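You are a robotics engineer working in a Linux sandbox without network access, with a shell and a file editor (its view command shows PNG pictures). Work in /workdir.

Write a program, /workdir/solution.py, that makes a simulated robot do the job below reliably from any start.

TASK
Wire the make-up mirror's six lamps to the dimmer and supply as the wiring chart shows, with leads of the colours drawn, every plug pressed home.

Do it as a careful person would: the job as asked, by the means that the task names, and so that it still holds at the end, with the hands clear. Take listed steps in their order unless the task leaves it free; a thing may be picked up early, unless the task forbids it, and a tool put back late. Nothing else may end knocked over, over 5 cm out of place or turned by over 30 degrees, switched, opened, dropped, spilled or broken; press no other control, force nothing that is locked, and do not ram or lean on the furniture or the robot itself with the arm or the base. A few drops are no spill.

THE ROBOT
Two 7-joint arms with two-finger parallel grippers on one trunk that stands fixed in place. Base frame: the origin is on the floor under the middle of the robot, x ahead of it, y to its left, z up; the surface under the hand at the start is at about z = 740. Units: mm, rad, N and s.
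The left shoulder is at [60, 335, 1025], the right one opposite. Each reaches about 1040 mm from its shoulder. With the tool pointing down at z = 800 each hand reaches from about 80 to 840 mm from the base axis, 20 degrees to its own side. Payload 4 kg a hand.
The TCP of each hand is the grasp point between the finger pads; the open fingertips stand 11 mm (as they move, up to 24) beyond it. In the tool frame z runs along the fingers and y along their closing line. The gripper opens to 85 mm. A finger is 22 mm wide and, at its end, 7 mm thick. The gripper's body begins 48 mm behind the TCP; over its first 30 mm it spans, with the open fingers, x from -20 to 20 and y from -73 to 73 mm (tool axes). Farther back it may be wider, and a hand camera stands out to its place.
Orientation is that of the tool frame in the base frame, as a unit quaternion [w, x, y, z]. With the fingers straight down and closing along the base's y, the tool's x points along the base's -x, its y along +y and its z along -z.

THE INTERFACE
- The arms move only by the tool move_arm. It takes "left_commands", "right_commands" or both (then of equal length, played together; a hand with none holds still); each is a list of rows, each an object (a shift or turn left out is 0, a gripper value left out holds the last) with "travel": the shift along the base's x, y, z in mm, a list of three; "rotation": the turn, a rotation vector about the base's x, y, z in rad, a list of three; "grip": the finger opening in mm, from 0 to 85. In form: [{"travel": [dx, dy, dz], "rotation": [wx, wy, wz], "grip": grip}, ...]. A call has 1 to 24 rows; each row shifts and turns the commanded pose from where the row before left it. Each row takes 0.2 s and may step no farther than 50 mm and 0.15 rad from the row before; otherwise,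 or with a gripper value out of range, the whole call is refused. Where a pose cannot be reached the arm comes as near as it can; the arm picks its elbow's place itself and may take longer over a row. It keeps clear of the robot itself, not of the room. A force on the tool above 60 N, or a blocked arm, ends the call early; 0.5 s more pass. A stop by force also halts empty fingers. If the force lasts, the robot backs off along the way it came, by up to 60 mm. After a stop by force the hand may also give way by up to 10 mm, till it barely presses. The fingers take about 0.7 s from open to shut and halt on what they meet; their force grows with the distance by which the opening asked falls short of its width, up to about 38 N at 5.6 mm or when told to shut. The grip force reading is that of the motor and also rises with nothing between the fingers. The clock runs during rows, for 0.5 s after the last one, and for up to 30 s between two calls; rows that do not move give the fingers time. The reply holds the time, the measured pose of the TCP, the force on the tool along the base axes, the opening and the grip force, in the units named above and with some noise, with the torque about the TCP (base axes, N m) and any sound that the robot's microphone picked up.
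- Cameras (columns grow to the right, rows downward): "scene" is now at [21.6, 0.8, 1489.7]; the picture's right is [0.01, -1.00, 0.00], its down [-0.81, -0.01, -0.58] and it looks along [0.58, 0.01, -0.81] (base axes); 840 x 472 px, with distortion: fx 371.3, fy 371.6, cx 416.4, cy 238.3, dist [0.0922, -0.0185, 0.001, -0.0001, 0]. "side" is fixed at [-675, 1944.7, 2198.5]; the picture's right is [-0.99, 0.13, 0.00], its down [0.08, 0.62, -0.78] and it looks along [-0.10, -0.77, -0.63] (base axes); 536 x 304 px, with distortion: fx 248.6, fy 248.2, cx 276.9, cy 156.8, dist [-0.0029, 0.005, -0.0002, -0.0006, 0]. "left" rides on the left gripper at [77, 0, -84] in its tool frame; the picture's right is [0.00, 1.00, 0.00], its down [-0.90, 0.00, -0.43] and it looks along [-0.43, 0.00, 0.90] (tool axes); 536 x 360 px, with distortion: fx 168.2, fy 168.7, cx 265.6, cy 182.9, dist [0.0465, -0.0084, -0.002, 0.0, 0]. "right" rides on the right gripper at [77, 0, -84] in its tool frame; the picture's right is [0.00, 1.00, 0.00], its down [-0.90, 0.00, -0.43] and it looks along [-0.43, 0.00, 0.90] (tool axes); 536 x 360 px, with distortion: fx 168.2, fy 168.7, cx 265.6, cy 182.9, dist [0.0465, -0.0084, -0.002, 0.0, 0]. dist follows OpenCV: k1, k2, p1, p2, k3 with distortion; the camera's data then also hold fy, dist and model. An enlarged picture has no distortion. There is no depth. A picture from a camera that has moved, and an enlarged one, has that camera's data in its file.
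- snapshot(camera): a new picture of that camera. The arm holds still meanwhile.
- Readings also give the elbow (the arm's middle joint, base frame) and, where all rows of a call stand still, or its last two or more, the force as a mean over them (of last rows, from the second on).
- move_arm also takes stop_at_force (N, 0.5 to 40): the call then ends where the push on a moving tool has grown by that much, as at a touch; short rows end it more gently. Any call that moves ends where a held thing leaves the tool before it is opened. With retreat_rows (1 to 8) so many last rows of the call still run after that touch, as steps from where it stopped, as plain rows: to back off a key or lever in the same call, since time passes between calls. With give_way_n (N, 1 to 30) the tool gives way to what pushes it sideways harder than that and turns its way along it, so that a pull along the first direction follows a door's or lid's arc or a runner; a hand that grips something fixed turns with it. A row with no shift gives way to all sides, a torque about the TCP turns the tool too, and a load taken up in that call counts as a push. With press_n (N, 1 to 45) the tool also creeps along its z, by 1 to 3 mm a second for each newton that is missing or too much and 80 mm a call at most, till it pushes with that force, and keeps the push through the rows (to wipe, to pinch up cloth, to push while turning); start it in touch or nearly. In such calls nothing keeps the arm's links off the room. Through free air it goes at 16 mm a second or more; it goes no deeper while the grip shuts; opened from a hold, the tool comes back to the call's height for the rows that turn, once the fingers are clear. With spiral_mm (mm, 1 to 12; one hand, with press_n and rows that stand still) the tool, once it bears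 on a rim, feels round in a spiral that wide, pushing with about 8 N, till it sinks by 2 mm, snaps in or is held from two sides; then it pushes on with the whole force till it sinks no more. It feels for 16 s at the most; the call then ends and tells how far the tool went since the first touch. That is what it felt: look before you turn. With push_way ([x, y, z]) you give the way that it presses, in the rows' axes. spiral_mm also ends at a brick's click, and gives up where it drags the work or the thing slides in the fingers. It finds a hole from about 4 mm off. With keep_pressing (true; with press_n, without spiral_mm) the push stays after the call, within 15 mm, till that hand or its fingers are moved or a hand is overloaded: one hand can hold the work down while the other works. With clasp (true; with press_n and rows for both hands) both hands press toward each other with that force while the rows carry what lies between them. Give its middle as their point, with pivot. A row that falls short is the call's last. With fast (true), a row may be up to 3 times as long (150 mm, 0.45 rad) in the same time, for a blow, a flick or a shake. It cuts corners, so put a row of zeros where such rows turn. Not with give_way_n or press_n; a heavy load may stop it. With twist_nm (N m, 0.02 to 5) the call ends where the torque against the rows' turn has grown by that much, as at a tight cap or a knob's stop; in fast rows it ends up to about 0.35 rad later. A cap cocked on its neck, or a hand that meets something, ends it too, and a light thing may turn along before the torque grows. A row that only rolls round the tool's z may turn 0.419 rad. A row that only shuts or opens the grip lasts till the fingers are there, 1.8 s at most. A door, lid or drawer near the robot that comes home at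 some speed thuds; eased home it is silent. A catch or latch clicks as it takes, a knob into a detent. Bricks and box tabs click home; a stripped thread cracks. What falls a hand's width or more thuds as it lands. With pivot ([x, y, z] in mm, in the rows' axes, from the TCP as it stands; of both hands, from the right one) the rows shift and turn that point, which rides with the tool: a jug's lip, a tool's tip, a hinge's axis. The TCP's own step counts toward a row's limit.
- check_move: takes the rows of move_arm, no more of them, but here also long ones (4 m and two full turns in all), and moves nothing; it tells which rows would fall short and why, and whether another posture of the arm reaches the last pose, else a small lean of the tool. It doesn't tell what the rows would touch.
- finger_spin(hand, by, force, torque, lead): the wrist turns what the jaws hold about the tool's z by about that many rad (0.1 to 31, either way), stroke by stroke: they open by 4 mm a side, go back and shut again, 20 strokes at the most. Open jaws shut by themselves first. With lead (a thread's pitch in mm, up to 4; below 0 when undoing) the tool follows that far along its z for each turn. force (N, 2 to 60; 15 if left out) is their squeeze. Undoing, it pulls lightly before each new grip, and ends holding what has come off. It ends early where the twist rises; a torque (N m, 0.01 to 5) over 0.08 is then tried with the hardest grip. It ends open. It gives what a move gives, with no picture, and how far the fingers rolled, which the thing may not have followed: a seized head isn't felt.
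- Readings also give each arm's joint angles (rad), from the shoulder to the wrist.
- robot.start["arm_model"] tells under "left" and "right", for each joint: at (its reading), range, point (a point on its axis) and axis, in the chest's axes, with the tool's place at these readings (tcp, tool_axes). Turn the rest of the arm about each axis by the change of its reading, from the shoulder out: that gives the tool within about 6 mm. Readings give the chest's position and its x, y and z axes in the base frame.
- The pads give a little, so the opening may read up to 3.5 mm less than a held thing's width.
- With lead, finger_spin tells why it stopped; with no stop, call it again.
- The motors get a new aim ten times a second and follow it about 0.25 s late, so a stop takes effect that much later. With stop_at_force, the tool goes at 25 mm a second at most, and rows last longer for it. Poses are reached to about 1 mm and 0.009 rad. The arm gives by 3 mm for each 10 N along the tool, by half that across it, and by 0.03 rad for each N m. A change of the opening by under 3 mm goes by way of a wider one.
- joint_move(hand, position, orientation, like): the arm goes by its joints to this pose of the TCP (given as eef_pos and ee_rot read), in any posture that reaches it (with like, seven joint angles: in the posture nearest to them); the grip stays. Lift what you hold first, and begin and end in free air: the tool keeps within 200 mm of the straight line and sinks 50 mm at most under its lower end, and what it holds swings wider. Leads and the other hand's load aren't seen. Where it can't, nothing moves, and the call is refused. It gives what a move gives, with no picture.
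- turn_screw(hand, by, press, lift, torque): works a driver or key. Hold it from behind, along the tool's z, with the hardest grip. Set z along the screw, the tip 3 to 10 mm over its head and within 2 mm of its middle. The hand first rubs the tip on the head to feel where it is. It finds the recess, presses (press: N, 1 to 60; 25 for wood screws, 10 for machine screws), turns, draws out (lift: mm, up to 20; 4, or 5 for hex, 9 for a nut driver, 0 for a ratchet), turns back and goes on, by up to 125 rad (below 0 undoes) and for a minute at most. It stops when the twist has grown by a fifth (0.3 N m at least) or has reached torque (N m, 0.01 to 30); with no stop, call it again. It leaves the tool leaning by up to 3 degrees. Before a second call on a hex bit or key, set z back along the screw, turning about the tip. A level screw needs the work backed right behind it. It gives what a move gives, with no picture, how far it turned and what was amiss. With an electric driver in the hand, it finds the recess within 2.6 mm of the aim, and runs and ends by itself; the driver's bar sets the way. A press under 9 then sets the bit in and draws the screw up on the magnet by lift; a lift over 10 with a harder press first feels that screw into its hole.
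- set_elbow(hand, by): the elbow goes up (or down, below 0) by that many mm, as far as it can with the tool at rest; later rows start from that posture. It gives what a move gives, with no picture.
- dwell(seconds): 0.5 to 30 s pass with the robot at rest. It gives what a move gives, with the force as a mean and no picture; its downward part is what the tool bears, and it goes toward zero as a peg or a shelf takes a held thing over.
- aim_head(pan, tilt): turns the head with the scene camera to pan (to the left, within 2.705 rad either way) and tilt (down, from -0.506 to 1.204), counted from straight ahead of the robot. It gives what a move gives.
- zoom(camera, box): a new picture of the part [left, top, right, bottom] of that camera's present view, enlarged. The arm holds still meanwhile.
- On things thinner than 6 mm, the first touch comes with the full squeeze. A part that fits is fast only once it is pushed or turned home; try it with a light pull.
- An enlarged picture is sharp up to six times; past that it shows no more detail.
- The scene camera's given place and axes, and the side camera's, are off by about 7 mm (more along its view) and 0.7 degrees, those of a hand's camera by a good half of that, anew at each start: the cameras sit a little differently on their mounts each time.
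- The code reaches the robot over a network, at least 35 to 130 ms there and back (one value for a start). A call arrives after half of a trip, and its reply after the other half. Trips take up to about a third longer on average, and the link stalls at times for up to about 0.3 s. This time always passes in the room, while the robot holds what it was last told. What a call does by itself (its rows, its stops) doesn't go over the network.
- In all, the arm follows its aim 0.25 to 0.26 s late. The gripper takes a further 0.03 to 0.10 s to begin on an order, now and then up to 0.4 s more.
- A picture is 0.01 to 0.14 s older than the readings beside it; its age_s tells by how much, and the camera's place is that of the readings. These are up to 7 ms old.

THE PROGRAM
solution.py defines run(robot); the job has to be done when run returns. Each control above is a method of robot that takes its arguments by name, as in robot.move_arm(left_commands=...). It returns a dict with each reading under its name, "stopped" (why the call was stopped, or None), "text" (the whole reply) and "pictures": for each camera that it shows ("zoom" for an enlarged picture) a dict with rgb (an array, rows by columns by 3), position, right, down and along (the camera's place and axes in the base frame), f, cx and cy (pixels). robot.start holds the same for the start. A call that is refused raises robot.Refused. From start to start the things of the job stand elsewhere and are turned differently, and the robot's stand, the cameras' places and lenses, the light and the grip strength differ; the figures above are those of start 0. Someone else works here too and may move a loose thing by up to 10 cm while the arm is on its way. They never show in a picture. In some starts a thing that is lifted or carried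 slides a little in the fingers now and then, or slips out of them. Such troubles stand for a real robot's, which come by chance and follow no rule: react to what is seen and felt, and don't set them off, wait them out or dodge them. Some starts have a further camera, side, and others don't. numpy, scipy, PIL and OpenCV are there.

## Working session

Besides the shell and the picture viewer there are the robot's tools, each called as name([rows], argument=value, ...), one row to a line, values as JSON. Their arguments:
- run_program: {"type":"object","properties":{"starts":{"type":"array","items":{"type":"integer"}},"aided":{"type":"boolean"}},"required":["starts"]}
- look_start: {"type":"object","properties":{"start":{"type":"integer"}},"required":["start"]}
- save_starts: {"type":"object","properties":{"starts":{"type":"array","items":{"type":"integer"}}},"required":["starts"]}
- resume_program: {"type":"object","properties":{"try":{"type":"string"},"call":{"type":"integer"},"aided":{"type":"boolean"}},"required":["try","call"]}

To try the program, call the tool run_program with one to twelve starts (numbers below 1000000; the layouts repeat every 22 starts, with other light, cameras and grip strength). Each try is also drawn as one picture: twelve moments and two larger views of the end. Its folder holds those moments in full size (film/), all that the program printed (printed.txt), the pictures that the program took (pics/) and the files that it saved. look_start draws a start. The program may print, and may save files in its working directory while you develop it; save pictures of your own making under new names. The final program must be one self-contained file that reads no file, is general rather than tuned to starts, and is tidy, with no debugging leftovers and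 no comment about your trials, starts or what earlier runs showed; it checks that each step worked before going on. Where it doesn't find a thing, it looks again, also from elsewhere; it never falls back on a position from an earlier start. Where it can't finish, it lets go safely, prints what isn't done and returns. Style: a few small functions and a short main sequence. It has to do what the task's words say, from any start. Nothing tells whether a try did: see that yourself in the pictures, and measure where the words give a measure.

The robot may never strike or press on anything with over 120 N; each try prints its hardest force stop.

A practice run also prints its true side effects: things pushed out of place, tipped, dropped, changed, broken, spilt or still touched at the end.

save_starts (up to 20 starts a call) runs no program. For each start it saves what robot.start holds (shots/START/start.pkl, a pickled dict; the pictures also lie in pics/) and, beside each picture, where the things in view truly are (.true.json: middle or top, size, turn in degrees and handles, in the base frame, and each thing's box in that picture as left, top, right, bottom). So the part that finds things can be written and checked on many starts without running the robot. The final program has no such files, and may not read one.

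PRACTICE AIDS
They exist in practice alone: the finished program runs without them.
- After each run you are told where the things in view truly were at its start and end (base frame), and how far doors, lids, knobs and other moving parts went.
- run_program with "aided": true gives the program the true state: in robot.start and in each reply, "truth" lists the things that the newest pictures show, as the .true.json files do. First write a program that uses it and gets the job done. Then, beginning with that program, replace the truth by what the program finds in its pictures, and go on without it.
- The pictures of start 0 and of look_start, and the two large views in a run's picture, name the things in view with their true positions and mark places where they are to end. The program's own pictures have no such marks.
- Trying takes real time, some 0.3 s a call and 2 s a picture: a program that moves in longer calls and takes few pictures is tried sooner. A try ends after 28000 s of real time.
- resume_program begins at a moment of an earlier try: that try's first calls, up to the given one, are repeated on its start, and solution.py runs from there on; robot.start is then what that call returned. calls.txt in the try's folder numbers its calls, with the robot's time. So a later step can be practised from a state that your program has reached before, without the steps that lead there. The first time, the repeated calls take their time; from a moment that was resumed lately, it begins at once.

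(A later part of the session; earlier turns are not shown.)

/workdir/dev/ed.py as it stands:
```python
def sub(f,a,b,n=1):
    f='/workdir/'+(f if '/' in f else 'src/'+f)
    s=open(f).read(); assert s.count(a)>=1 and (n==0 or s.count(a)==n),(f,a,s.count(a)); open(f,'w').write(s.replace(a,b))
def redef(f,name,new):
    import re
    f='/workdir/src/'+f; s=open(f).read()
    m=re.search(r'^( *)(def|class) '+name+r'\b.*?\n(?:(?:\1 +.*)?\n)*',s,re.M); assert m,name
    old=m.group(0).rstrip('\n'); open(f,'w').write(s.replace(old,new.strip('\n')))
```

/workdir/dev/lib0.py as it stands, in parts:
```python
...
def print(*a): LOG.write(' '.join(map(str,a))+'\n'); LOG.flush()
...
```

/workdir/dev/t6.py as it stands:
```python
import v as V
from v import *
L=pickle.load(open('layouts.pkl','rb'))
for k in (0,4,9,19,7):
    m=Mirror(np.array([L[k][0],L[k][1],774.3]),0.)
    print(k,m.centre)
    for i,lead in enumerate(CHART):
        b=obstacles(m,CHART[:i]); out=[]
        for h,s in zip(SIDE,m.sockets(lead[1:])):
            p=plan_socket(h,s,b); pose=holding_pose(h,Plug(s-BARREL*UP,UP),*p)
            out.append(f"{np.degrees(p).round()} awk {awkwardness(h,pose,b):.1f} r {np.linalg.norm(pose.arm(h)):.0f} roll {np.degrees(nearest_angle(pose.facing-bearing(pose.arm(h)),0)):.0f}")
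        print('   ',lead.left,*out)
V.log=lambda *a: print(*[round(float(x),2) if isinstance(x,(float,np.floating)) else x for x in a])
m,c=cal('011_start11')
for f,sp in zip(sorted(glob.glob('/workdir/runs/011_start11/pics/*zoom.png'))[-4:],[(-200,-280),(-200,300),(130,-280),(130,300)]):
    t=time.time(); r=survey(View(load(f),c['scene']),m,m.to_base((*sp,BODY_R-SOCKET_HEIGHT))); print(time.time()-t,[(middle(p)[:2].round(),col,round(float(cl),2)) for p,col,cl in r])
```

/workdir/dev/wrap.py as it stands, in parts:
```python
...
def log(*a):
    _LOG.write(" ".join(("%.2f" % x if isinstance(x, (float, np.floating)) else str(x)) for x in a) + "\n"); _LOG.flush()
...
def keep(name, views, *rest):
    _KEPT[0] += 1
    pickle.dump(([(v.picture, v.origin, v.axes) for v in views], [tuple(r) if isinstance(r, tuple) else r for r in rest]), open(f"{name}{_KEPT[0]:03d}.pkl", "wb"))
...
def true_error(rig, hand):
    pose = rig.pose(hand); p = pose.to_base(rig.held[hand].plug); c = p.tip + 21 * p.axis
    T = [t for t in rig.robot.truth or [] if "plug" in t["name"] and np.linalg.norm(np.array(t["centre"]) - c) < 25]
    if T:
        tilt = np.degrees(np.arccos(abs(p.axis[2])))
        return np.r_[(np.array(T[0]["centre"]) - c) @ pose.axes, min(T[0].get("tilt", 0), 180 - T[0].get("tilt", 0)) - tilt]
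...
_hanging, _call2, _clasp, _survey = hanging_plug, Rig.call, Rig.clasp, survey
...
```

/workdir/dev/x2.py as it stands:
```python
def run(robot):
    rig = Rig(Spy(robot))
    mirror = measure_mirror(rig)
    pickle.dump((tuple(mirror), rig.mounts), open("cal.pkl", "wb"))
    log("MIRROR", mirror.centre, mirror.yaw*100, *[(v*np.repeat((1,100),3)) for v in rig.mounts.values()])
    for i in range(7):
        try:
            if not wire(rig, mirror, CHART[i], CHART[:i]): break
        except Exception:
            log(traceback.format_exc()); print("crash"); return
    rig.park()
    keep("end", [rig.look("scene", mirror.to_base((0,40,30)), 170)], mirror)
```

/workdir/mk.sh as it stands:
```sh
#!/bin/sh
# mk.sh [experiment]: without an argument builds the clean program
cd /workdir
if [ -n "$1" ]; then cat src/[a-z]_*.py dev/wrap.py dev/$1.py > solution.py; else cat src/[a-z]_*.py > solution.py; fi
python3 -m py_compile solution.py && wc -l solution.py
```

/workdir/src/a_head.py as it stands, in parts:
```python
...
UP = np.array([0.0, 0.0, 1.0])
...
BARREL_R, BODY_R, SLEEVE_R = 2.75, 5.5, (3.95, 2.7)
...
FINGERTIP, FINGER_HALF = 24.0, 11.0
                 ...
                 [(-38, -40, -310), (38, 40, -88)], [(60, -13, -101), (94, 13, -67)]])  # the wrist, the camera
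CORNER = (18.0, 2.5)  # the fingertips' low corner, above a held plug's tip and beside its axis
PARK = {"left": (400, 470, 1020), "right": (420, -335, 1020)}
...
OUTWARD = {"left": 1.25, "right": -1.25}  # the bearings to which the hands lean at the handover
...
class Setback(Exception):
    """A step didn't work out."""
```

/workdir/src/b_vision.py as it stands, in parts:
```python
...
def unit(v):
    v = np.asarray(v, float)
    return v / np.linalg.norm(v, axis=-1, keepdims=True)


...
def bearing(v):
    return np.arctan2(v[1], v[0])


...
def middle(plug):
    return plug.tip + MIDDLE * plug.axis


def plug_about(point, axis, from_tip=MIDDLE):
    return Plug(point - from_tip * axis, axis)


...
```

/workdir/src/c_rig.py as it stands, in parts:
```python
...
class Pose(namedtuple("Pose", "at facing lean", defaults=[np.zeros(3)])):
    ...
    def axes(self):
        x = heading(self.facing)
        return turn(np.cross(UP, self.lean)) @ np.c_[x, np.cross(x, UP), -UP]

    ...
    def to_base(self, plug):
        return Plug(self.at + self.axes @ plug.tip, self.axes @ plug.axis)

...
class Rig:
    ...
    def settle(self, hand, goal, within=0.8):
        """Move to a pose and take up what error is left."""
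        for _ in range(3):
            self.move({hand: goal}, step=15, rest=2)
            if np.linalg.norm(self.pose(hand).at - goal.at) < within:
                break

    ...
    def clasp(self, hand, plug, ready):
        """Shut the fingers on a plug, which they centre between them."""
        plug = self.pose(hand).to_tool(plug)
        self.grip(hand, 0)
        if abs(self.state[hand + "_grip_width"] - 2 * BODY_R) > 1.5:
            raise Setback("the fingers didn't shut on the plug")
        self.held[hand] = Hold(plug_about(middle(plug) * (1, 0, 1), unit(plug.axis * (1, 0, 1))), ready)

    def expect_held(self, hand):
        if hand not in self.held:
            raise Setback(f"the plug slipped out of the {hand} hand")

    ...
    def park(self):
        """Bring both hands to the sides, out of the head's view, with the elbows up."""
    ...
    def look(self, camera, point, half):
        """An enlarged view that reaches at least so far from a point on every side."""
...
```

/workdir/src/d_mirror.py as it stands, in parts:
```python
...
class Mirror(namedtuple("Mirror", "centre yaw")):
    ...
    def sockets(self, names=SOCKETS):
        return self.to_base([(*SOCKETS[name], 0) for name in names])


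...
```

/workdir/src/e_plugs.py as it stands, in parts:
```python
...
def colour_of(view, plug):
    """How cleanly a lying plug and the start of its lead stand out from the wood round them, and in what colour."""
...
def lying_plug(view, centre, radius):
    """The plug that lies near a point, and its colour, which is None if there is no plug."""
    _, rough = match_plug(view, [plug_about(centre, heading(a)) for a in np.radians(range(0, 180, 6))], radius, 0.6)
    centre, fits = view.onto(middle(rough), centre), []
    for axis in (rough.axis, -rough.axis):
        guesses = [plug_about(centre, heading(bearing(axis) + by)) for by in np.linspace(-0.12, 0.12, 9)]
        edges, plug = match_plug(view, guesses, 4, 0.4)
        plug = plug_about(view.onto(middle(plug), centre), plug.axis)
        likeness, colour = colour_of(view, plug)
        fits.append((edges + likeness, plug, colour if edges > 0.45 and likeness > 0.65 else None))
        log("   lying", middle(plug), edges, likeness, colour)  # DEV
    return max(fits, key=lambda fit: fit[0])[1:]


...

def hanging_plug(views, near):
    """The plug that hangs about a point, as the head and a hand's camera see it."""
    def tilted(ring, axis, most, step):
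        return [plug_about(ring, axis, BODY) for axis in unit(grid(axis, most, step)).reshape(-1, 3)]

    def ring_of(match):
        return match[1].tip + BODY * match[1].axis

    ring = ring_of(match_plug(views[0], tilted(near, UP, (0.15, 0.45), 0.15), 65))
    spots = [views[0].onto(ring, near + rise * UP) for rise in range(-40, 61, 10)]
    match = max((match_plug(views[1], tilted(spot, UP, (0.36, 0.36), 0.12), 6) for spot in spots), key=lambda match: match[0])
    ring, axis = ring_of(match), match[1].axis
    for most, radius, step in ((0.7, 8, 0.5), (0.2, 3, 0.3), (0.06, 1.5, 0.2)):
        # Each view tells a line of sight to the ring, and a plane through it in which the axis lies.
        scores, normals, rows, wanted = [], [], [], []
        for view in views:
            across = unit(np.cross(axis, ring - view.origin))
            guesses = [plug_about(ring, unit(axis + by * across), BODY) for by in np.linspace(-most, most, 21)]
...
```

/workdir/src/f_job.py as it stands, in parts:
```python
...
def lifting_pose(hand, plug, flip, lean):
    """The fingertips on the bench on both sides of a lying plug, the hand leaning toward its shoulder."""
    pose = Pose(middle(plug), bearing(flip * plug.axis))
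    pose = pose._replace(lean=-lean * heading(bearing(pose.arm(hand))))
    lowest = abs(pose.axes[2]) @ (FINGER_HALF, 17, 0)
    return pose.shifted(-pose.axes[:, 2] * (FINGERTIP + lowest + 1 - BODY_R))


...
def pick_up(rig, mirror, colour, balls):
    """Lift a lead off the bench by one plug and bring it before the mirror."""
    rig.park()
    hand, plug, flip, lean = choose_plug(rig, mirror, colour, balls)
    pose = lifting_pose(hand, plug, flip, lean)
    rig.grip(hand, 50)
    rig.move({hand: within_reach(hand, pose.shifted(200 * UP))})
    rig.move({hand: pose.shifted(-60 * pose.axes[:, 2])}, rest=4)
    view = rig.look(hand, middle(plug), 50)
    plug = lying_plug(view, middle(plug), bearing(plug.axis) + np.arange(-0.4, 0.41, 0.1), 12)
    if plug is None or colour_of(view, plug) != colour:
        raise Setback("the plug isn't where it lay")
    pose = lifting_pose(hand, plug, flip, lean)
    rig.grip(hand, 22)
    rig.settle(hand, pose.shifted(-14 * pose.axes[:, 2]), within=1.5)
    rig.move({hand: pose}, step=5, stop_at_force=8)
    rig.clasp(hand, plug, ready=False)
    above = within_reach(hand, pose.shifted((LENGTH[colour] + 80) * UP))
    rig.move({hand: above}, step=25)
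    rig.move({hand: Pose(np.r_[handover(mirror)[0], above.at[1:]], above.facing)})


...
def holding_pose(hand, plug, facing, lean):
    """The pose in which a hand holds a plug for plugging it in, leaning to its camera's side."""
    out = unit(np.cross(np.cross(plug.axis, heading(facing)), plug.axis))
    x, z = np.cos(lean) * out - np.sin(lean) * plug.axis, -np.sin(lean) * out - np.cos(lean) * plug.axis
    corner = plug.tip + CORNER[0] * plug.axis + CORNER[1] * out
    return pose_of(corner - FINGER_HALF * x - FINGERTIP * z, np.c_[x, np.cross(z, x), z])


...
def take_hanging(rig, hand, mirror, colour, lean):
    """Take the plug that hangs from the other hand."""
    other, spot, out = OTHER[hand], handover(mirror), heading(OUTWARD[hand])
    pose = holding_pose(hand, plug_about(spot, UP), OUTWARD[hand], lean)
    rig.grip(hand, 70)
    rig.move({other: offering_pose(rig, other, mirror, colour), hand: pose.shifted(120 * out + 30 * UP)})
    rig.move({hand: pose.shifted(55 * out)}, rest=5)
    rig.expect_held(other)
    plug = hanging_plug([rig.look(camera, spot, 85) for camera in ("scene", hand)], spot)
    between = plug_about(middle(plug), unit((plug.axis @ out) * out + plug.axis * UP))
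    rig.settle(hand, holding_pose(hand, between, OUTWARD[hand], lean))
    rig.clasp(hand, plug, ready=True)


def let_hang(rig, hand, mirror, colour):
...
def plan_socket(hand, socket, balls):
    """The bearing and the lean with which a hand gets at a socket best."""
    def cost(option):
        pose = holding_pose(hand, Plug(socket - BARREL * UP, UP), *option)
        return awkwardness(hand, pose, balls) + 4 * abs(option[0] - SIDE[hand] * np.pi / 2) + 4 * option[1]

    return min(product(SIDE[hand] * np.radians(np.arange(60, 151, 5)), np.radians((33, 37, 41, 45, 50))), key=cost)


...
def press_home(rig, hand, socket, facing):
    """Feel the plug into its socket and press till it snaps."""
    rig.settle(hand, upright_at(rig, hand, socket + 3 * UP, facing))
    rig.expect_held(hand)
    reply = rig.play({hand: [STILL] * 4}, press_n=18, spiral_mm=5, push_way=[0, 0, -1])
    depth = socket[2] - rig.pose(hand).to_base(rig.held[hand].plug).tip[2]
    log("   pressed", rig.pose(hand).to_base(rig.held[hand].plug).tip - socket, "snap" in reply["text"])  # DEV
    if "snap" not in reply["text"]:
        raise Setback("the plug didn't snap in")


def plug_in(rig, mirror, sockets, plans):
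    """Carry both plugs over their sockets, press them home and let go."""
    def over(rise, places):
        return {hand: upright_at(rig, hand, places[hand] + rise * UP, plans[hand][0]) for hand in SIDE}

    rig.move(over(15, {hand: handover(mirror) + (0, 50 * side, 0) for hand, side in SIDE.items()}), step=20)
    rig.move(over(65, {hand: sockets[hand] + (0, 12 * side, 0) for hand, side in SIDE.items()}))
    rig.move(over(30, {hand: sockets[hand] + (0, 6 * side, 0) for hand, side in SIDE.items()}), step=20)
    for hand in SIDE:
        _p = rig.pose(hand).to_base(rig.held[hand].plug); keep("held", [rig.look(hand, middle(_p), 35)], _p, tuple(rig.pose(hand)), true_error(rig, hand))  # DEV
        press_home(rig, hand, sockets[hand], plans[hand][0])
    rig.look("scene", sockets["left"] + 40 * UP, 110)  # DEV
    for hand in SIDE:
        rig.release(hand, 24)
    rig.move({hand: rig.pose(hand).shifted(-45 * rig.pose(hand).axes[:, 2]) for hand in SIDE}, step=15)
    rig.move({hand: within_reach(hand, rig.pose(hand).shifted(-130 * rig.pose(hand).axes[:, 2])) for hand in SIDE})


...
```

View /workdir/v/b.png

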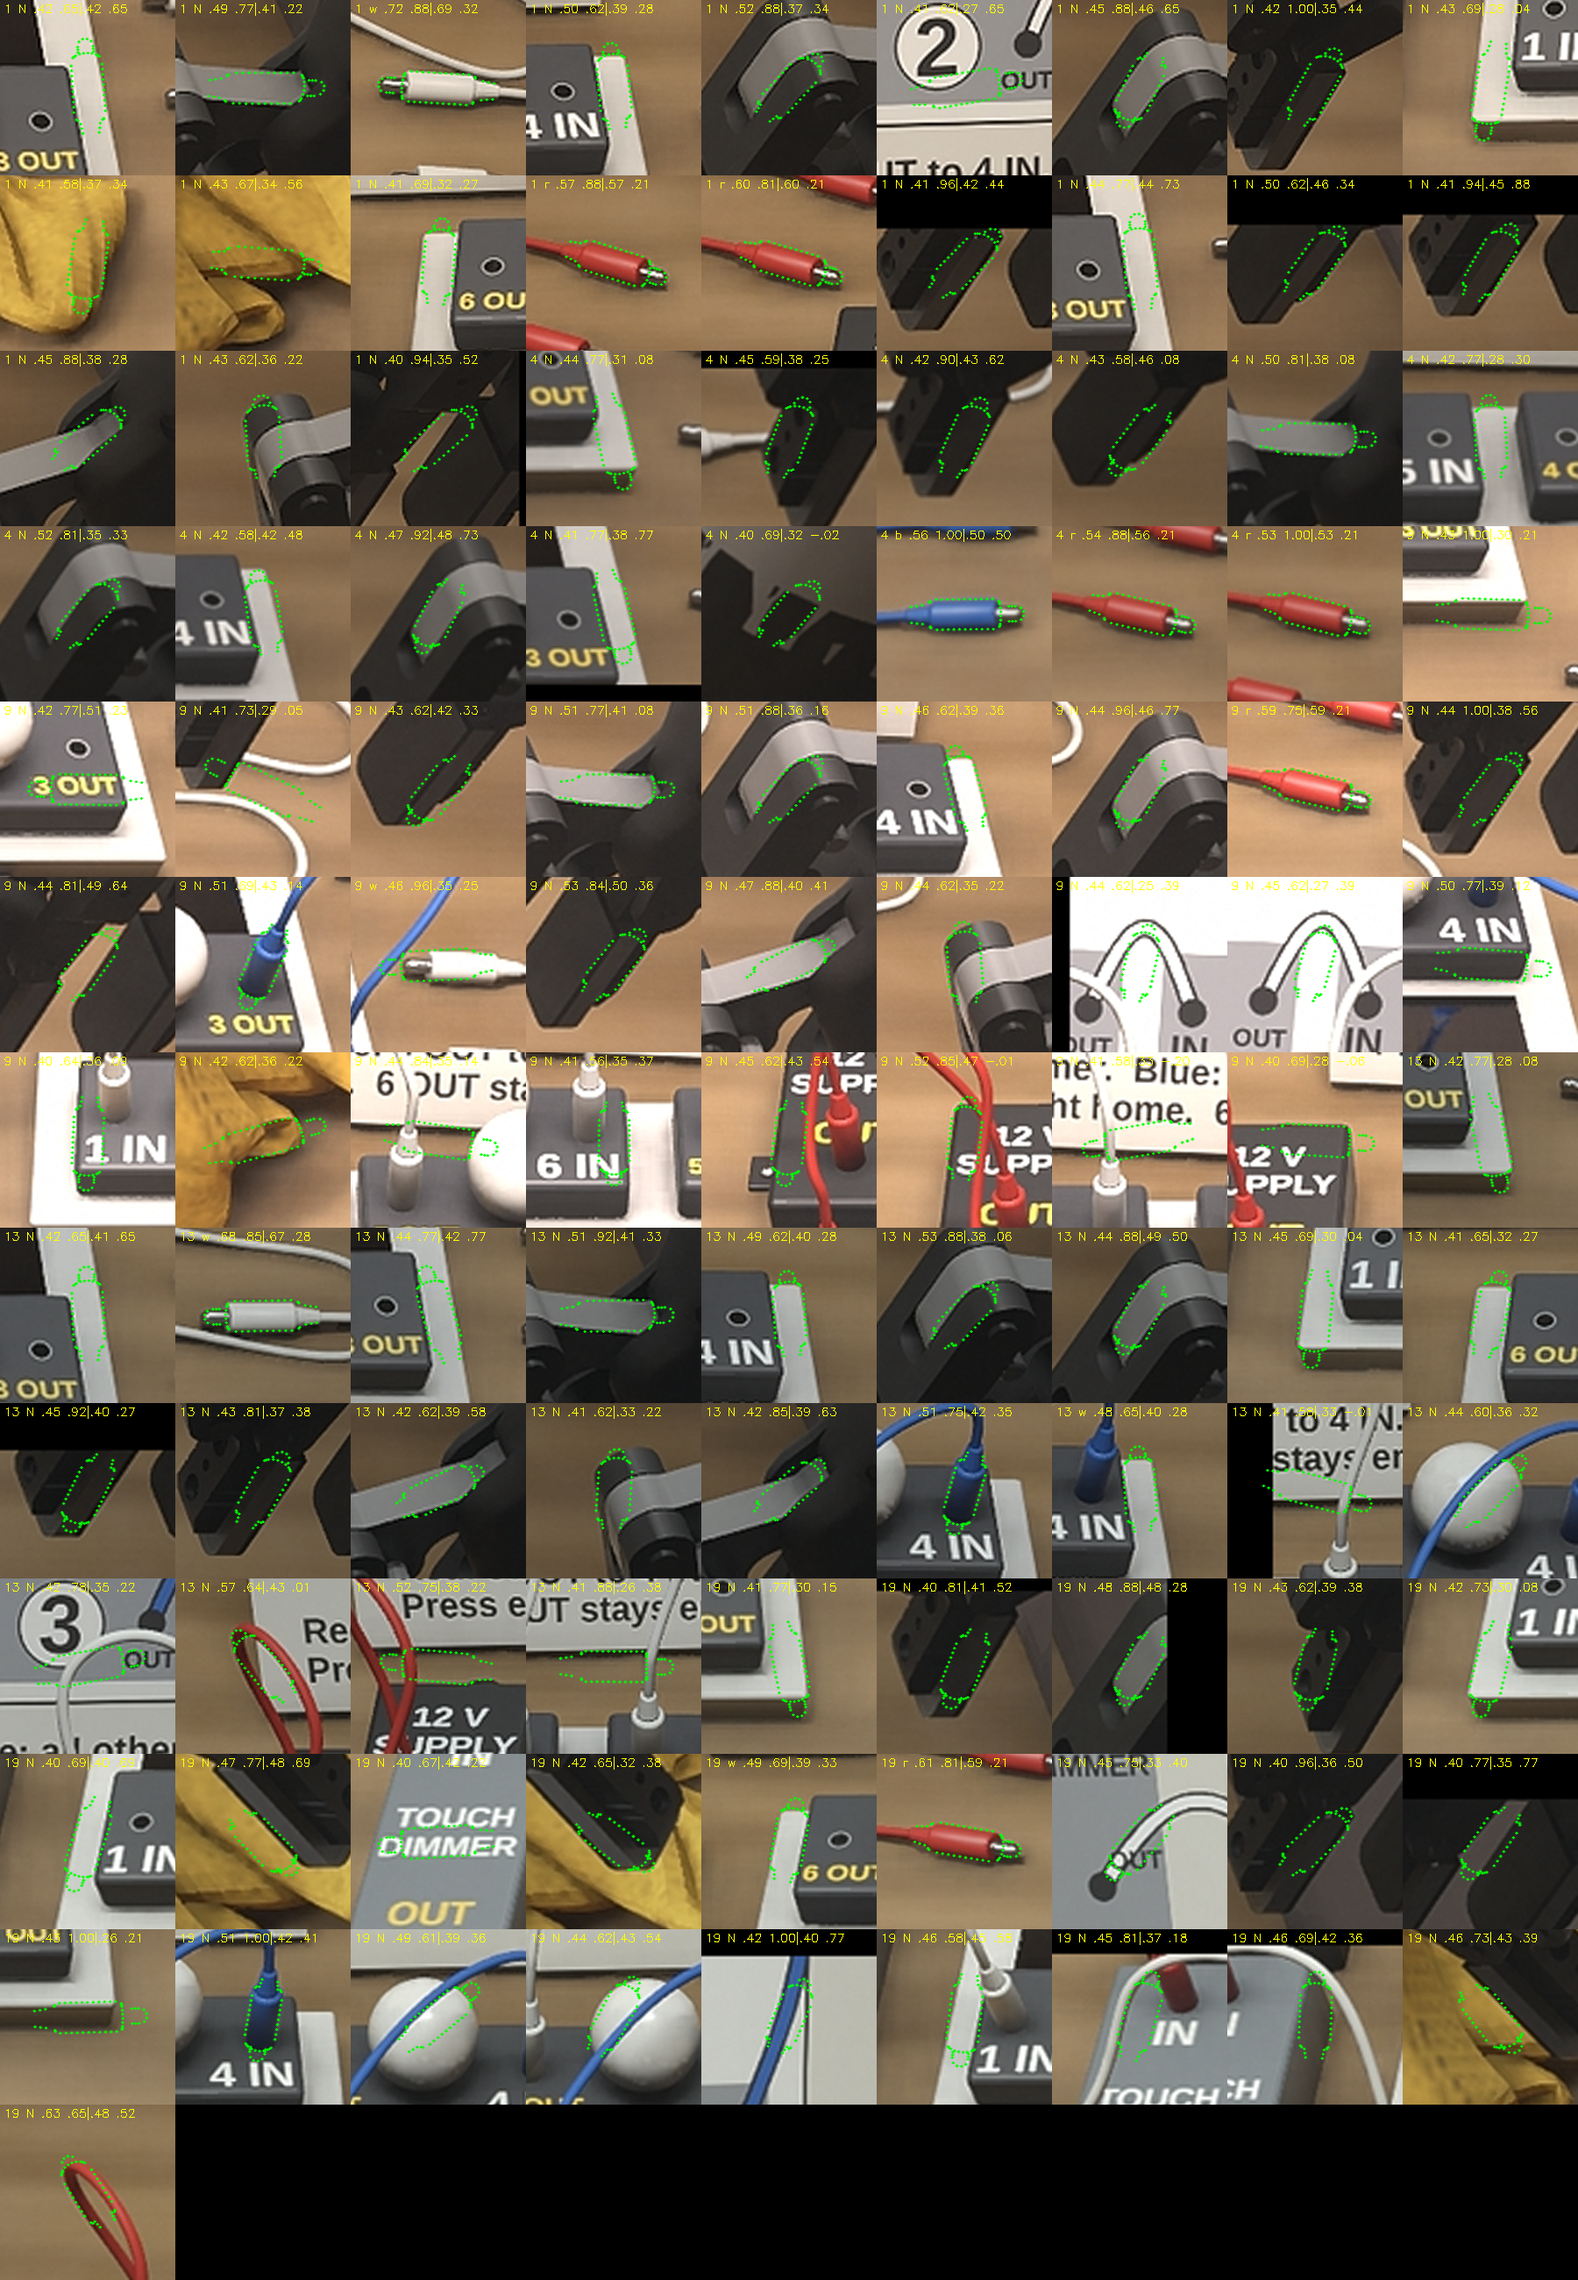

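```bash
cd /workdir/dev && python3 - <<'E'
from ed import *
sub('e_plugs.py','colour if edges > 0.45 and likeness > 0.65 else None','colour if edges > 0.47 and edges + likeness > 1.22 else None')
sub('e_plugs.py','def hanging_plug(views, near):','def hanging_plug(views, near, radius):')
sub('e_plugs.py','(0.15, 0.45), 0.15), 65))','(0.15, 0.45), 0.15), radius))')
sub('e_plugs.py','for rise in range(-40, 61, 10)]','for rise in np.arange(10 - 0.75 * radius, 11 + 0.75 * radius, 9)]')
sub('f_job.py','(FINGERTIP + lowest + 1 - BODY_R)','(FINGERTIP + max(lowest - 2, 1) - BODY_R)')
sub('f_job.py','''    plug = lying_plug(view, middle(plug), bearing(plug.axis) + np.arange(-0.4, 0.41, 0.1), 12)
    if plug is None or colour_of(view, plug) != colour:
        raise Setback("the plug isn't where it lay")
    pose = lifting_pose(hand, plug, flip, lean)
''','''    plug, its_colour = lying_plug(view, middle(plug), 12)
    keep("close", [view], plug, colour)  # DEV
    if its_colour != colour:
        raise Setback("the plug isn't where it lay")
    pose = lifting_pose(hand, plug, np.sign(plug.axis @ pose.axes[:, 0]), lean)
''')
sub('f_job.py','step=5, stop_at_force=8)','step=4, rest=1, stop_at_force=12)')
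sub('f_job.py','''rest=5)
    rig.expect_held(other)
    plug = hanging_plug([rig.look(camera, spot, 85) for camera in ("scene", hand)], spot)
    between = plug_about(middle(plug), unit((plug.axis @ out) * out + plug.axis * UP))
    rig.settle(hand, holding_pose(hand, between, OUTWARD[hand], lean))
    rig.clasp(hand, plug, ready=True)
''','''rest=10)
    rig.expect_held(other)
    plug = hanging_plug([rig.look(camera, spot, 85) for camera in ("scene", hand)], spot, 65)
    for _ in range(4):
        spot = middle(plug)
        between = plug_about(spot, unit((plug.axis @ out) * out + plug.axis * UP))
        rig.settle(hand, holding_pose(hand, between, OUTWARD[hand], lean), within=1.5)
        plug = hanging_plug([rig.look(camera, spot, 55) for camera in ("scene", hand)], spot, 25)
        if np.linalg.norm(middle(plug) - spot) < 2.5:
            return rig.clasp(hand, plug, ready=True)
    raise Setback("the hanging plug doesn't keep still")
''')
sub('f_job.py','np.radians((33, 37, 41, 45, 50))','np.radians((41, 45, 50))')
sub('f_job.py','''        _p = rig.pose(hand).to_base(rig.held[hand].plug); keep("held", [rig.look(hand, middle(_p), 35)], _p, tuple(rig.pose(hand)), true_error(rig, hand))  # DEV
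        press_home(rig, hand, sockets[hand], plans[hand][0])
    rig.look("scene", sockets["left"] + 40 * UP, 110)  # DEV
''','''        rig.expect_held(hand)
        press_home(rig, hand, sockets[hand], plans[hand][0])
''')
sub('dev/wrap.py','''def hanging_plug(views, near):
    p = _hanging(views, near);''','''def hanging_plug(views, near, radius):
    p = _hanging(views, near, radius);''')
sub('dev/x2.py','''    rig.park()
''','''    else: print("all seven snapped")
    rig.park()
''')
E
sed -i '/^V.log/,$d' t6.py; python3 t6.py; cd ..; ./mk.sh x2
```

```text
0 [592.  -57.  774.3]
    5 IN [90. 41.] awk 4.0 r 669 roll 109 [-90.  41.] awk 4.0 r 633 roll -88
    6 IN [90. 41.] awk 4.0 r 639 roll 98 [-75.  41.] awk 10.9 r 696 roll -84
    supply OUT [90. 41.] awk 0.0 r 597 roll 83 [-90.  41.] awk 0.0 r 621 roll -121
    3 OUT [90. 41.] awk 4.0 r 552 roll 129 [-90.  41.] awk 0.0 r 640 roll -81
    dimmer OUT [90. 41.] awk 0.0 r 439 roll 80 [-90.  41.] awk 4.0 r 490 roll -118
    1 OUT [90. 41.] awk 8.7 r 442 roll 102 [-90.  41.] awk 4.0 r 445 roll -104
    2 OUT [75. 41.] awk 10.9 r 537 roll 100 [-90.  41.] awk 9.8 r 433 roll -87
4 [ 658.  -123.   774.3]
    5 IN [105.  41.] awk 5.1 r 706 roll 129 [-90.  41.] awk 4.0 r 704 roll -83
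    6 IN [95. 41.] awk 4.1 r 698 roll 108 [-105.   41.] awk 10.9 r 645 roll -109
    supply OUT [90. 41.] awk 0.0 r 658 roll 89 [-90.  41.] awk 0.0 r 650 roll -113
    3 OUT [90. 41.] awk 4.0 r 645 roll 129 [-95.  41.] awk 0.0 r 699 roll -81
    dimmer OUT [90. 41.] awk 0.0 r 498 roll 89 [-90.  41.] awk 4.0 r 524 roll -108
    1 OUT [90. 41.] awk 8.7 r 523 roll 108 [-90.  41.] awk 4.0 r 500 roll -94
    2 OUT [75. 41.] awk 10.9 r 626 roll 103 [-90.  41.] awk 9.8 r 506 roll -80
9 [ 625.  -123.   774.3]
    5 IN [95. 41.] awk 4.1 r 707 roll 119 [-90.  41.] awk 4.0 r 671 roll -83
    6 IN [90. 41.] awk 4.0 r 684 roll 104 [-105.   41.] awk 10.9 r 612 roll -109
    supply OUT [90. 41.] awk 0.0 r 625 roll 89 [-90.  41.] awk 0.0 r 620 roll -114
    3 OUT [90. 41.] awk 4.0 r 620 roll 131 [-90.  41.] awk 0.0 r 686 roll -76
    dimmer OUT [90. 41.] awk 0.0 r 465 roll 89 [-90.  41.] awk 4.0 r 493 roll -109
    1 OUT [90. 41.] awk 8.7 r 492 roll 109 [-90.  41.] awk 4.0 r 467 roll -95
    2 OUT [75. 41.] awk 10.9 r 597 roll 104 [-90.  41.] awk 9.8 r 473 roll -79
19 [673.   72.  774.3]
    5 IN [95. 41.] awk 4.1 r 700 roll 102 [-95.  41.] awk 4.1 r 703 roll -104
    6 IN [90. 41.] awk 4.0 r 714 roll 87 [-105.   41.] awk 10.9 r 701 roll -125
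    supply OUT [90. 41.] awk 0.0 r 704 roll 73 [-100.   50.] awk 0.0 r 705 roll -136
    3 OUT [90. 41.] awk 4.0 r 556 roll 113 [-90.  41.] awk 0.0 r 714 roll -92
    dimmer OUT [90. 41.] awk 0.0 r 553 roll 68 [-90.  41.] awk 4.0 r 626 roll -125
    1 OUT [90. 41.] awk 8.7 r 514 roll 86 [-90.  41.] awk 4.0 r 564 roll -114
    2 OUT [75. 41.] awk 10.9 r 577 roll 85 [-90.  41.] awk 9.8 r 525 roll -102
7 [583.   27.  774.3]
    5 IN [90. 41.] awk 4.0 r 638 roll 102 [-90.  41.] awk 4.0 r 626 roll -96
    6 IN [90. 41.] awk 4.0 r 623 roll 91 [-75.  41.] awk 10.9 r 706 roll -91
    supply OUT [90. 41.] awk 0.0 r 605 roll 75 [-90.  41.] awk 0.0 r 661 roll -128
    3 OUT [90. 41.] awk 4.0 r 497 roll 122 [-90.  41.] awk 0.0 r 623 roll -88
    dimmer OUT [90. 41.] awk 0.0 r 453 roll 69 [-90.  41.] awk 4.0 r 527 roll -127
    1 OUT [90. 41.] awk 8.7 r 423 roll 91 [-90.  41.] awk 4.0 r 463 roll -114
    2 OUT [105.  41.] awk 10.9 r 395 roll 126 [-90.  41.] awk 9.8 r 428 roll -99
828 solution.py
```

```bash
cd /workdir/dev && python3 - <<'E'
from ed import *
sub('f_job.py','np.radians((41, 45, 50))','np.radians((39, 44, 49))')
sub('a_head.py','CORNER = (18.0, 2.5)','CORNER = (18.0, 0.5)')
sub('f_job.py','''    for _ in range(4):
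        spot = middle(plug)''','''    for lean in lean + np.radians((0, 1, 3, 5)):  # leaning further makes room for a lead that bulges toward the hand
        spot = middle(plug)''')
E
cd ..; ./mk.sh x2; cat > ev.sh <<'E'
#!/bin/sh
# ev.sh RUN: notable events of every try of a run
for d in /workdir/runs/$1_*; do echo "== $(basename $d)"; python3 - $d <<'P'
import sys,re,numpy as np
ih=[];hs=[]
for l in open(sys.argv[1]+'/log.txt'):
    l=l.rstrip()
    if 'INHAND' in l:
        e=np.array(re.search(r'\[(.*)\]',l).group(1).split(),float); ih.append(e)
        if np.linalg.norm(e[:3])<3.3 and abs(e[3])<4: continue
    elif l.startswith('   hanging'):
        hs.append([float(x) for x in l.split()[-4:-2]]+[float(l.split()[-1])])
        if min(hs[-1][:2])>.5 and hs[-1][2]<2: continue
    elif l.startswith('LEAD'): print(' L',re.search("left='(.*?)'",l).group(1),end=';'); continue
    elif l.startswith('  #'):
        m=re.search(r"heard: (?!snap')[^']*|REFUSED.*|short[^']*|force[^']*stop[^']*|left the tool|blocked",l)
        if not m: continue
        l=l[:26]+m.group(0)
    elif re.match(r'   (lying|watch|choose|pressed.*True|side)|MIRROR',l): continue
    print('\n  ',l[:170],end='')
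print('\n  inhand sd',np.round(np.std(ih,0),1) if ih else '', 'mean',np.round(np.mean(ih,0),1) if ih else '','looks',len(hs))
P
done
E
chmod +x ev.sh
```

```text
828 solution.py
```

run_program(starts=[2,3,6,8,19], aided=true)

```text
start 2: the program ran to its end; ended at 487 s after 295 calls; force stops 1, the hardest at 60 N; side effects: none; picture: runs/020_start2/film.png
truly, at the start (base frame, mm): red link lead middle [784.0, 400.0, 743.0]; red barrel plug middle [736.0, 341.0, 745.0], turned -28.0 degrees; red barrel plug middle [777.0, 324.0, 745.0], turned 166.0 degrees; blue link lead middle [664.0, 444.0, 742.0]; blue barrel plug middle [631.0, 354.0, 745.0], turned -7.0 degrees; blue barrel plug middle [675.0, 349.0, 745.0], turned 172.0 degrees; white link lead middle [494.0, 413.0, 743.0]; white barrel plug middle [491.0, 341.0, 745.0], turned 11.0 degrees; white barrel plug middle [534.0, 353.0, 745.0], turned -159.0 degrees; white link lead middle [387.0, -297.0, 743.0]; white barrel plug middle [382.0, -226.0, 745.0], turned -10.0 degrees; white barrel plug middle [424.0, -237.0, 745.0], turned 161.0 degrees; white link lead middle [544.0, -372.0, 743.0]; white barrel plug middle [527.0, -303.0, 745.0], turned 0.0 degrees; white barrel plug middle [571.0, -306.0, 745.0], turned 171.0 degrees; white link lead middle [665.0, -384.0, 743.0]
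truly, at the end (base frame, mm): red link lead middle [688.0, 230.0, 855.0]; red barrel plug middle [708.0, 226.0, 786.0], turned 162.0 degrees; red barrel plug middle [648.0, 225.0, 786.0], turned -134.0 degrees; blue link lead middle [656.0, -160.0, 827.0]; blue barrel plug middle [548.0, -194.0, 786.0], turned 133.0 degrees; blue barrel plug middle [748.0, -195.0, 786.0], turned -123.0 degrees; white link lead middle [763.0, 37.0, 850.0]; white barrel plug middle [748.0, 55.0, 786.0], turned 167.0 degrees; white barrel plug middle [748.0, 10.0, 786.0], turned -165.0 degrees; white link lead middle [762.0, -99.0, 851.0]; white barrel plug middle [748.0, -115.0, 786.0], turned -164.0 degrees; white barrel plug middle [748.0, -70.0, 786.0], turned 160.0 degrees; white link lead middle [544.0, -372.0, 743.0]; white barrel plug middle [527.0, -303.0, 745.0], turned 0.0 degrees; white barrel plug middle [571.0, -306.0, 745.0], turned 171.0 degrees; white link lead middle [665.0, -384.0, 743.0]

start 3: the program ran to its end; ended at 485 s after 288 calls; force stops 0; side effects: none; picture: runs/020_start3/film.png
truly, at the start (base frame, mm): red link lead middle [826.0, 347.0, 743.0]; red barrel plug middle [808.0, 273.0, 745.0], turned -2.0 degrees; red barrel plug middle [852.0, 276.0, 745.0], turned -168.0 degrees; blue link lead middle [575.0, 488.0, 742.0]; blue barrel plug middle [549.0, 396.0, 745.0], turned -2.0 degrees; blue barrel plug middle [593.0, 394.0, 745.0], turned 177.0 degrees; white link lead middle [410.0, 427.0, 743.0]; white barrel plug middle [413.0, 356.0, 745.0], turned 16.0 degrees; white barrel plug middle [454.0, 371.0, 745.0], turned -154.0 degrees; white link lead middle [396.0, -217.0, 743.0]; white barrel plug middle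 [341.0, -171.0, 745.0], turned 37.0 degrees; white barrel plug middle [378.0, -148.0, 745.0], turned -153.0 degrees; white link lead middle [505.0, -294.0, 743.0]; white barrel plug middle [493.0, -224.0, 745.0], turned -4.0 degrees; white barrel plug middle [536.0, -230.0, 745.0], turned 167.0 degrees; white link lead middle [633.0, -291.0, 743.0]
truly, at the end (base frame, mm): red link lead middle [617.0, 306.0, 832.0]; red barrel plug middle [598.0, 275.0, 786.0], turned -80.0 degrees; red barrel plug middle [658.0, 275.0, 786.0], turned 88.0 degrees; blue link lead middle [597.0, -164.0, 843.0]; blue barrel plug middle [698.0, -145.0, 786.0], turned -92.0 degrees; blue barrel plug middle [498.0, -145.0, 786.0], turned 105.0 degrees; white link lead middle [716.0, 90.0, 848.0]; white barrel plug middle [698.0, 106.0, 786.0], turned 166.0 degrees; white barrel plug middle [698.0, 60.0, 786.0], turned -149.0 degrees; white link lead middle [713.0, -50.0, 850.0]; white barrel plug middle [698.0, -66.0, 786.0], turned -166.0 degrees; white barrel plug middle [698.0, -20.0, 786.0], turned 143.0 degrees; white link lead middle [505.0, -294.0, 743.0]; white barrel plug middle [493.0, -224.0, 745.0], turned -4.0 degrees; white barrel plug middle [536.0, -230.0, 745.0], turned 167.0 degrees; white link lead middle [633.0, -291.0, 743.0]

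start 6: the program ran to its end; ended at 666 s after 407 calls; force stops 0; side effects: none; picture: runs/020_start6/film.png
truly, at the start (base frame, mm): red link lead middle [761.0, 384.0, 743.0]; red barrel plug middle [746.0, 310.0, 745.0], turned -1.0 degrees; red barrel plug middle [789.0, 314.0, 745.0], turned -166.0 degrees; blue link lead middle [594.0, 417.0, 742.0]; blue barrel plug middle [612.0, 323.0, 745.0], turned 24.0 degrees; blue barrel plug middle [652.0, 341.0, 745.0], turned -157.0 degrees; white link lead middle [373.0, 309.0, 743.0]; white barrel plug middle [394.0, 241.0, 745.0], turned 31.0 degrees; white barrel plug middle [430.0, 266.0, 745.0], turned -139.0 degrees; white link lead middle [427.0, -369.0, 743.0]; white barrel plug middle [401.0, -303.0, 745.0], turned 8.0 degrees; white barrel plug middle [445.0, -300.0, 745.0], turned 178.0 degrees; white link lead middle [577.0, -392.0, 743.0]; white barrel plug middle [535.0, -334.0, 745.0], turned -174.0 degrees; white barrel plug middle [577.0, -320.0, 745.0], turned 24.0 degrees; white link lead middle [626.0, -342.0, 745.0]
truly, at the end (base frame, mm): red link lead middle [616.0, 256.0, 834.0]; red barrel plug middle [598.0, 225.0, 786.0], turned -76.0 degrees; red barrel plug middle [658.0, 225.0, 786.0], turned 80.0 degrees; blue link lead middle [605.0, -160.0, 827.0]; blue barrel plug middle [498.0, -195.0, 786.0], turned 133.0 degrees; blue barrel plug middle [698.0, -195.0, 786.0], turned -120.0 degrees; white link lead middle [712.0, 39.0, 850.0]; white barrel plug middle [698.0, 55.0, 786.0], turned 166.0 degrees; white barrel plug middle [698.0, 10.0, 786.0], turned -161.0 degrees; white link lead middle [710.0, -98.0, 851.0]; white barrel plug middle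 [698.0, -115.0, 786.0], turned -165.0 degrees; white barrel plug middle [698.0, -70.0, 786.0], turned 155.0 degrees; white link lead middle [509.0, 181.0, 849.0]; white barrel plug middle [498.0, 135.0, 786.0], turned -164.0 degrees; white barrel plug middle [498.0, 225.0, 786.0], turned 150.0 degrees; white link lead middle [487.0, 28.0, 851.0]
all seven snapped

start 8: the program ran to its end; ended at 694 s after 413 calls; force stops 0; side effects: none; picture: runs/020_start8/film.png
truly, at the start (base frame, mm): red link lead middle [745.0, 498.0, 743.0]; red barrel plug middle [743.0, 422.0, 745.0], turned 9.0 degrees; red barrel plug middle [785.0, 433.0, 745.0], turned -157.0 degrees; blue link lead middle [652.0, 490.0, 742.0]; blue barrel plug middle [648.0, 394.0, 745.0], turned 11.0 degrees; blue barrel plug middle [691.0, 403.0, 745.0], turned -170.0 degrees; white link lead middle [449.0, 399.0, 743.0]; white barrel plug middle [432.0, 330.0, 745.0], turned 0.0 degrees; white barrel plug middle [476.0, 333.0, 745.0], turned -170.0 degrees; white link lead middle [437.0, -193.0, 743.0]; white barrel plug middle [438.0, -121.0, 745.0], turned -15.0 degrees; white barrel plug middle [480.0, -136.0, 745.0], turned 156.0 degrees; white link lead middle [573.0, -282.0, 743.0]; white barrel plug middle [576.0, -211.0, 745.0], turned -16.0 degrees; white barrel plug middle [617.0, -226.0, 745.0], turned 154.0 degrees; white link lead middle [671.0, -242.0, 743.0]
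truly, at the end (base frame, mm): red link lead middle [689.0, 328.0, 855.0]; red barrel plug middle [708.0, 325.0, 786.0], turned 162.0 degrees; red barrel plug middle [648.0, 325.0, 786.0], turned -143.0 degrees; blue link lead middle [647.0, -122.0, 825.0]; blue barrel plug middle [748.0, -95.0, 786.0], turned -92.0 degrees; blue barrel plug middle [548.0, -95.0, 786.0], turned 105.0 degrees; white link lead middle [760.0, 14.0, 851.0]; white barrel plug middle [748.0, 30.0, 786.0], turned 169.0 degrees; white barrel plug middle [748.0, -15.0, 786.0], turned -156.0 degrees; white link lead middle [762.0, 127.0, 850.0]; white barrel plug middle [748.0, 110.0, 786.0], turned 178.0 degrees; white barrel plug middle [748.0, 155.0, 786.0], turned 161.0 degrees; white link lead middle [560.0, 282.0, 849.0]; white barrel plug middle [548.0, 235.0, 786.0], turned -169.0 degrees; white barrel plug middle [548.0, 325.0, 786.0], turned 147.0 degrees; white link lead middle [564.0, 122.0, 845.0]
all seven snapped

start 19: the program ran to its end; ended at 453 s after 284 calls; force stops 0; side effects: none; picture: runs/020_start19/film.png
truly, at the start (base frame, mm): red link lead middle [738.0, 535.0, 743.0]; red barrel plug middle [701.0, 468.0, 745.0], turned -18.0 degrees; red barrel plug middle [744.0, 459.0, 745.0], turned 176.0 degrees; blue link lead middle [607.0, 518.0, 742.0]; blue barrel plug middle [605.0, 422.0, 745.0], turned 12.0 degrees; blue barrel plug middle [648.0, 431.0, 745.0], turned -169.0 degrees; white link lead middle [521.0, 519.0, 743.0]; white barrel plug middle [504.0, 449.0, 745.0], turned 0.0 degrees; white barrel plug middle [548.0, 452.0, 745.0], turned -170.0 degrees; white link lead middle [439.0, -119.0, 743.0]; white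 barrel plug middle [382.0, -76.0, 745.0], turned 39.0 degrees; white barrel plug middle [418.0, -51.0, 745.0], turned -150.0 degrees; white link lead middle [572.0, -249.0, 743.0]; white barrel plug middle [579.0, -178.0, 745.0], turned -19.0 degrees; white barrel plug middle [619.0, -196.0, 745.0], turned 151.0 degrees; white link lead middle [696.0, -268.0, 743.0]
truly, at the end (base frame, mm): red link lead middle [689.0, 324.0, 855.0]; red barrel plug middle [708.0, 325.0, 786.0], turned 160.0 degrees; red barrel plug middle [648.0, 325.0, 786.0], turned -149.0 degrees; blue link lead middle [655.0, -60.0, 829.0]; blue barrel plug middle [548.0, -94.0, 786.0], turned 136.0 degrees; blue barrel plug middle [748.0, -95.0, 786.0], turned -122.0 degrees; white link lead middle [761.0, 138.0, 850.0]; white barrel plug middle [748.0, 155.0, 786.0], turned 164.0 degrees; white barrel plug middle [748.0, 110.0, 786.0], turned -165.0 degrees; white link lead middle [760.0, 1.0, 851.0]; white barrel plug middle [748.0, -15.0, 786.0], turned -166.0 degrees; white barrel plug middle [748.0, 30.0, 786.0], turned 142.0 degrees; white link lead middle [572.0, -249.0, 743.0]; white barrel plug middle [579.0, -178.0, 745.0], turned -19.0 degrees; white barrel plug middle [619.0, -196.0, 745.0], turned 151.0 degrees; white link lead middle [696.0, -268.0, 743.0]
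```

```bash
cd /workdir; ./ev.sh 020
```

```text
== 020_start19
 L 5 IN; L 6 IN; L supply OUT;
      SLID right [-0.2  0.4 -0.1  1.9] t 281.80 L 3 OUT;
     # 246 move_arm t 397.80 blocked
   SETBACK stopped in row 4 (right hand): the arm was blocked; the commanded pose is now the measured one
   SETBACK no blue plug shows
   SETBACK no blue plug shows
   SETBACK no blue plug shows
   SETBACK no blue plug shows
   SETBACK no blue plug shows
   SETBACK no blue plug shows
   SETBACK no blue plug shows
  inhand sd [0.5 0.3 0.5 0.9] mean [ 0.7 -0.1  0.2  0.1] looks 18
== 020_start2
 L 5 IN; L 6 IN; L supply OUT; L 3 OUT;
     # 257 move_arm t 431.20 force on the tool passed its limit at 60 N (the readings are from after the stop); the commanded pose is now the measured one
   SETBACK stopped in row 4 (right hand): the force on the tool passed its limit at 60 N (the readings are from after the stop); the commanded pose is now the measured one
   SETBACK no blue plug shows
   SETBACK no blue plug shows
   SETBACK no blue plug shows
   SETBACK no blue plug shows
   SETBACK no blue plug shows
   SETBACK no blue plug shows
   SETBACK no blue plug shows
  inhand sd [0.9 0.2 0.8 1. ] mean [-0.2  0.1  0.3 -0. ] looks 17
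== 020_start3
 L 5 IN; L 6 IN; L supply OUT; L 3 OUT;
     # 250 move_arm t 429.90 blocked
   SETBACK stopped in row 4 (right hand): the arm was blocked; the commanded pose is now the measured one
   SETBACK no blue plug shows
   SETBACK no blue plug shows
   SETBACK no blue plug shows
   SETBACK no blue plug shows
   SETBACK no blue plug shows
   SETBACK no blue plug shows
   SETBACK no blue plug shows
  inhand sd [0.6 0.4 0.7 1.1] mean [-0.4 -0.2  0.2  0.4] looks 18
== 020_start6
 L 5 IN; L 6 IN;
      SLID right [-0.6 -0.1  1.1  1.8] t 191.80 L supply OUT; L 3 OUT; L dimmer OUT;
     # 241 move_arm t 399.50 blocked
   SETBACK stopped in row 2 (right hand): the arm was blocked; the commanded pose is now the measured one
      hanging [  9.59 -11.5   10.71] [-0.19 -0.07  0.98] 0.59 0.50 gap 0.92 L 1 OUT; L 2 OUT;
  inhand sd [0.9 0.3 1.2 1.1] mean [ 0.8  0.1 -0.   0.2] looks 29
== 020_start8
 L 5 IN;
      SLID left [-2.7 -0.1 -0.8  0.1] t 135.00 L 6 IN; L supply OUT; L 3 OUT; L dimmer OUT; L 1 OUT; L 2 OUT;
  inhand sd [0.9 0.3 0.7 0.5] mean [ 0.  -0.   0.2  0.4] looks 29
```

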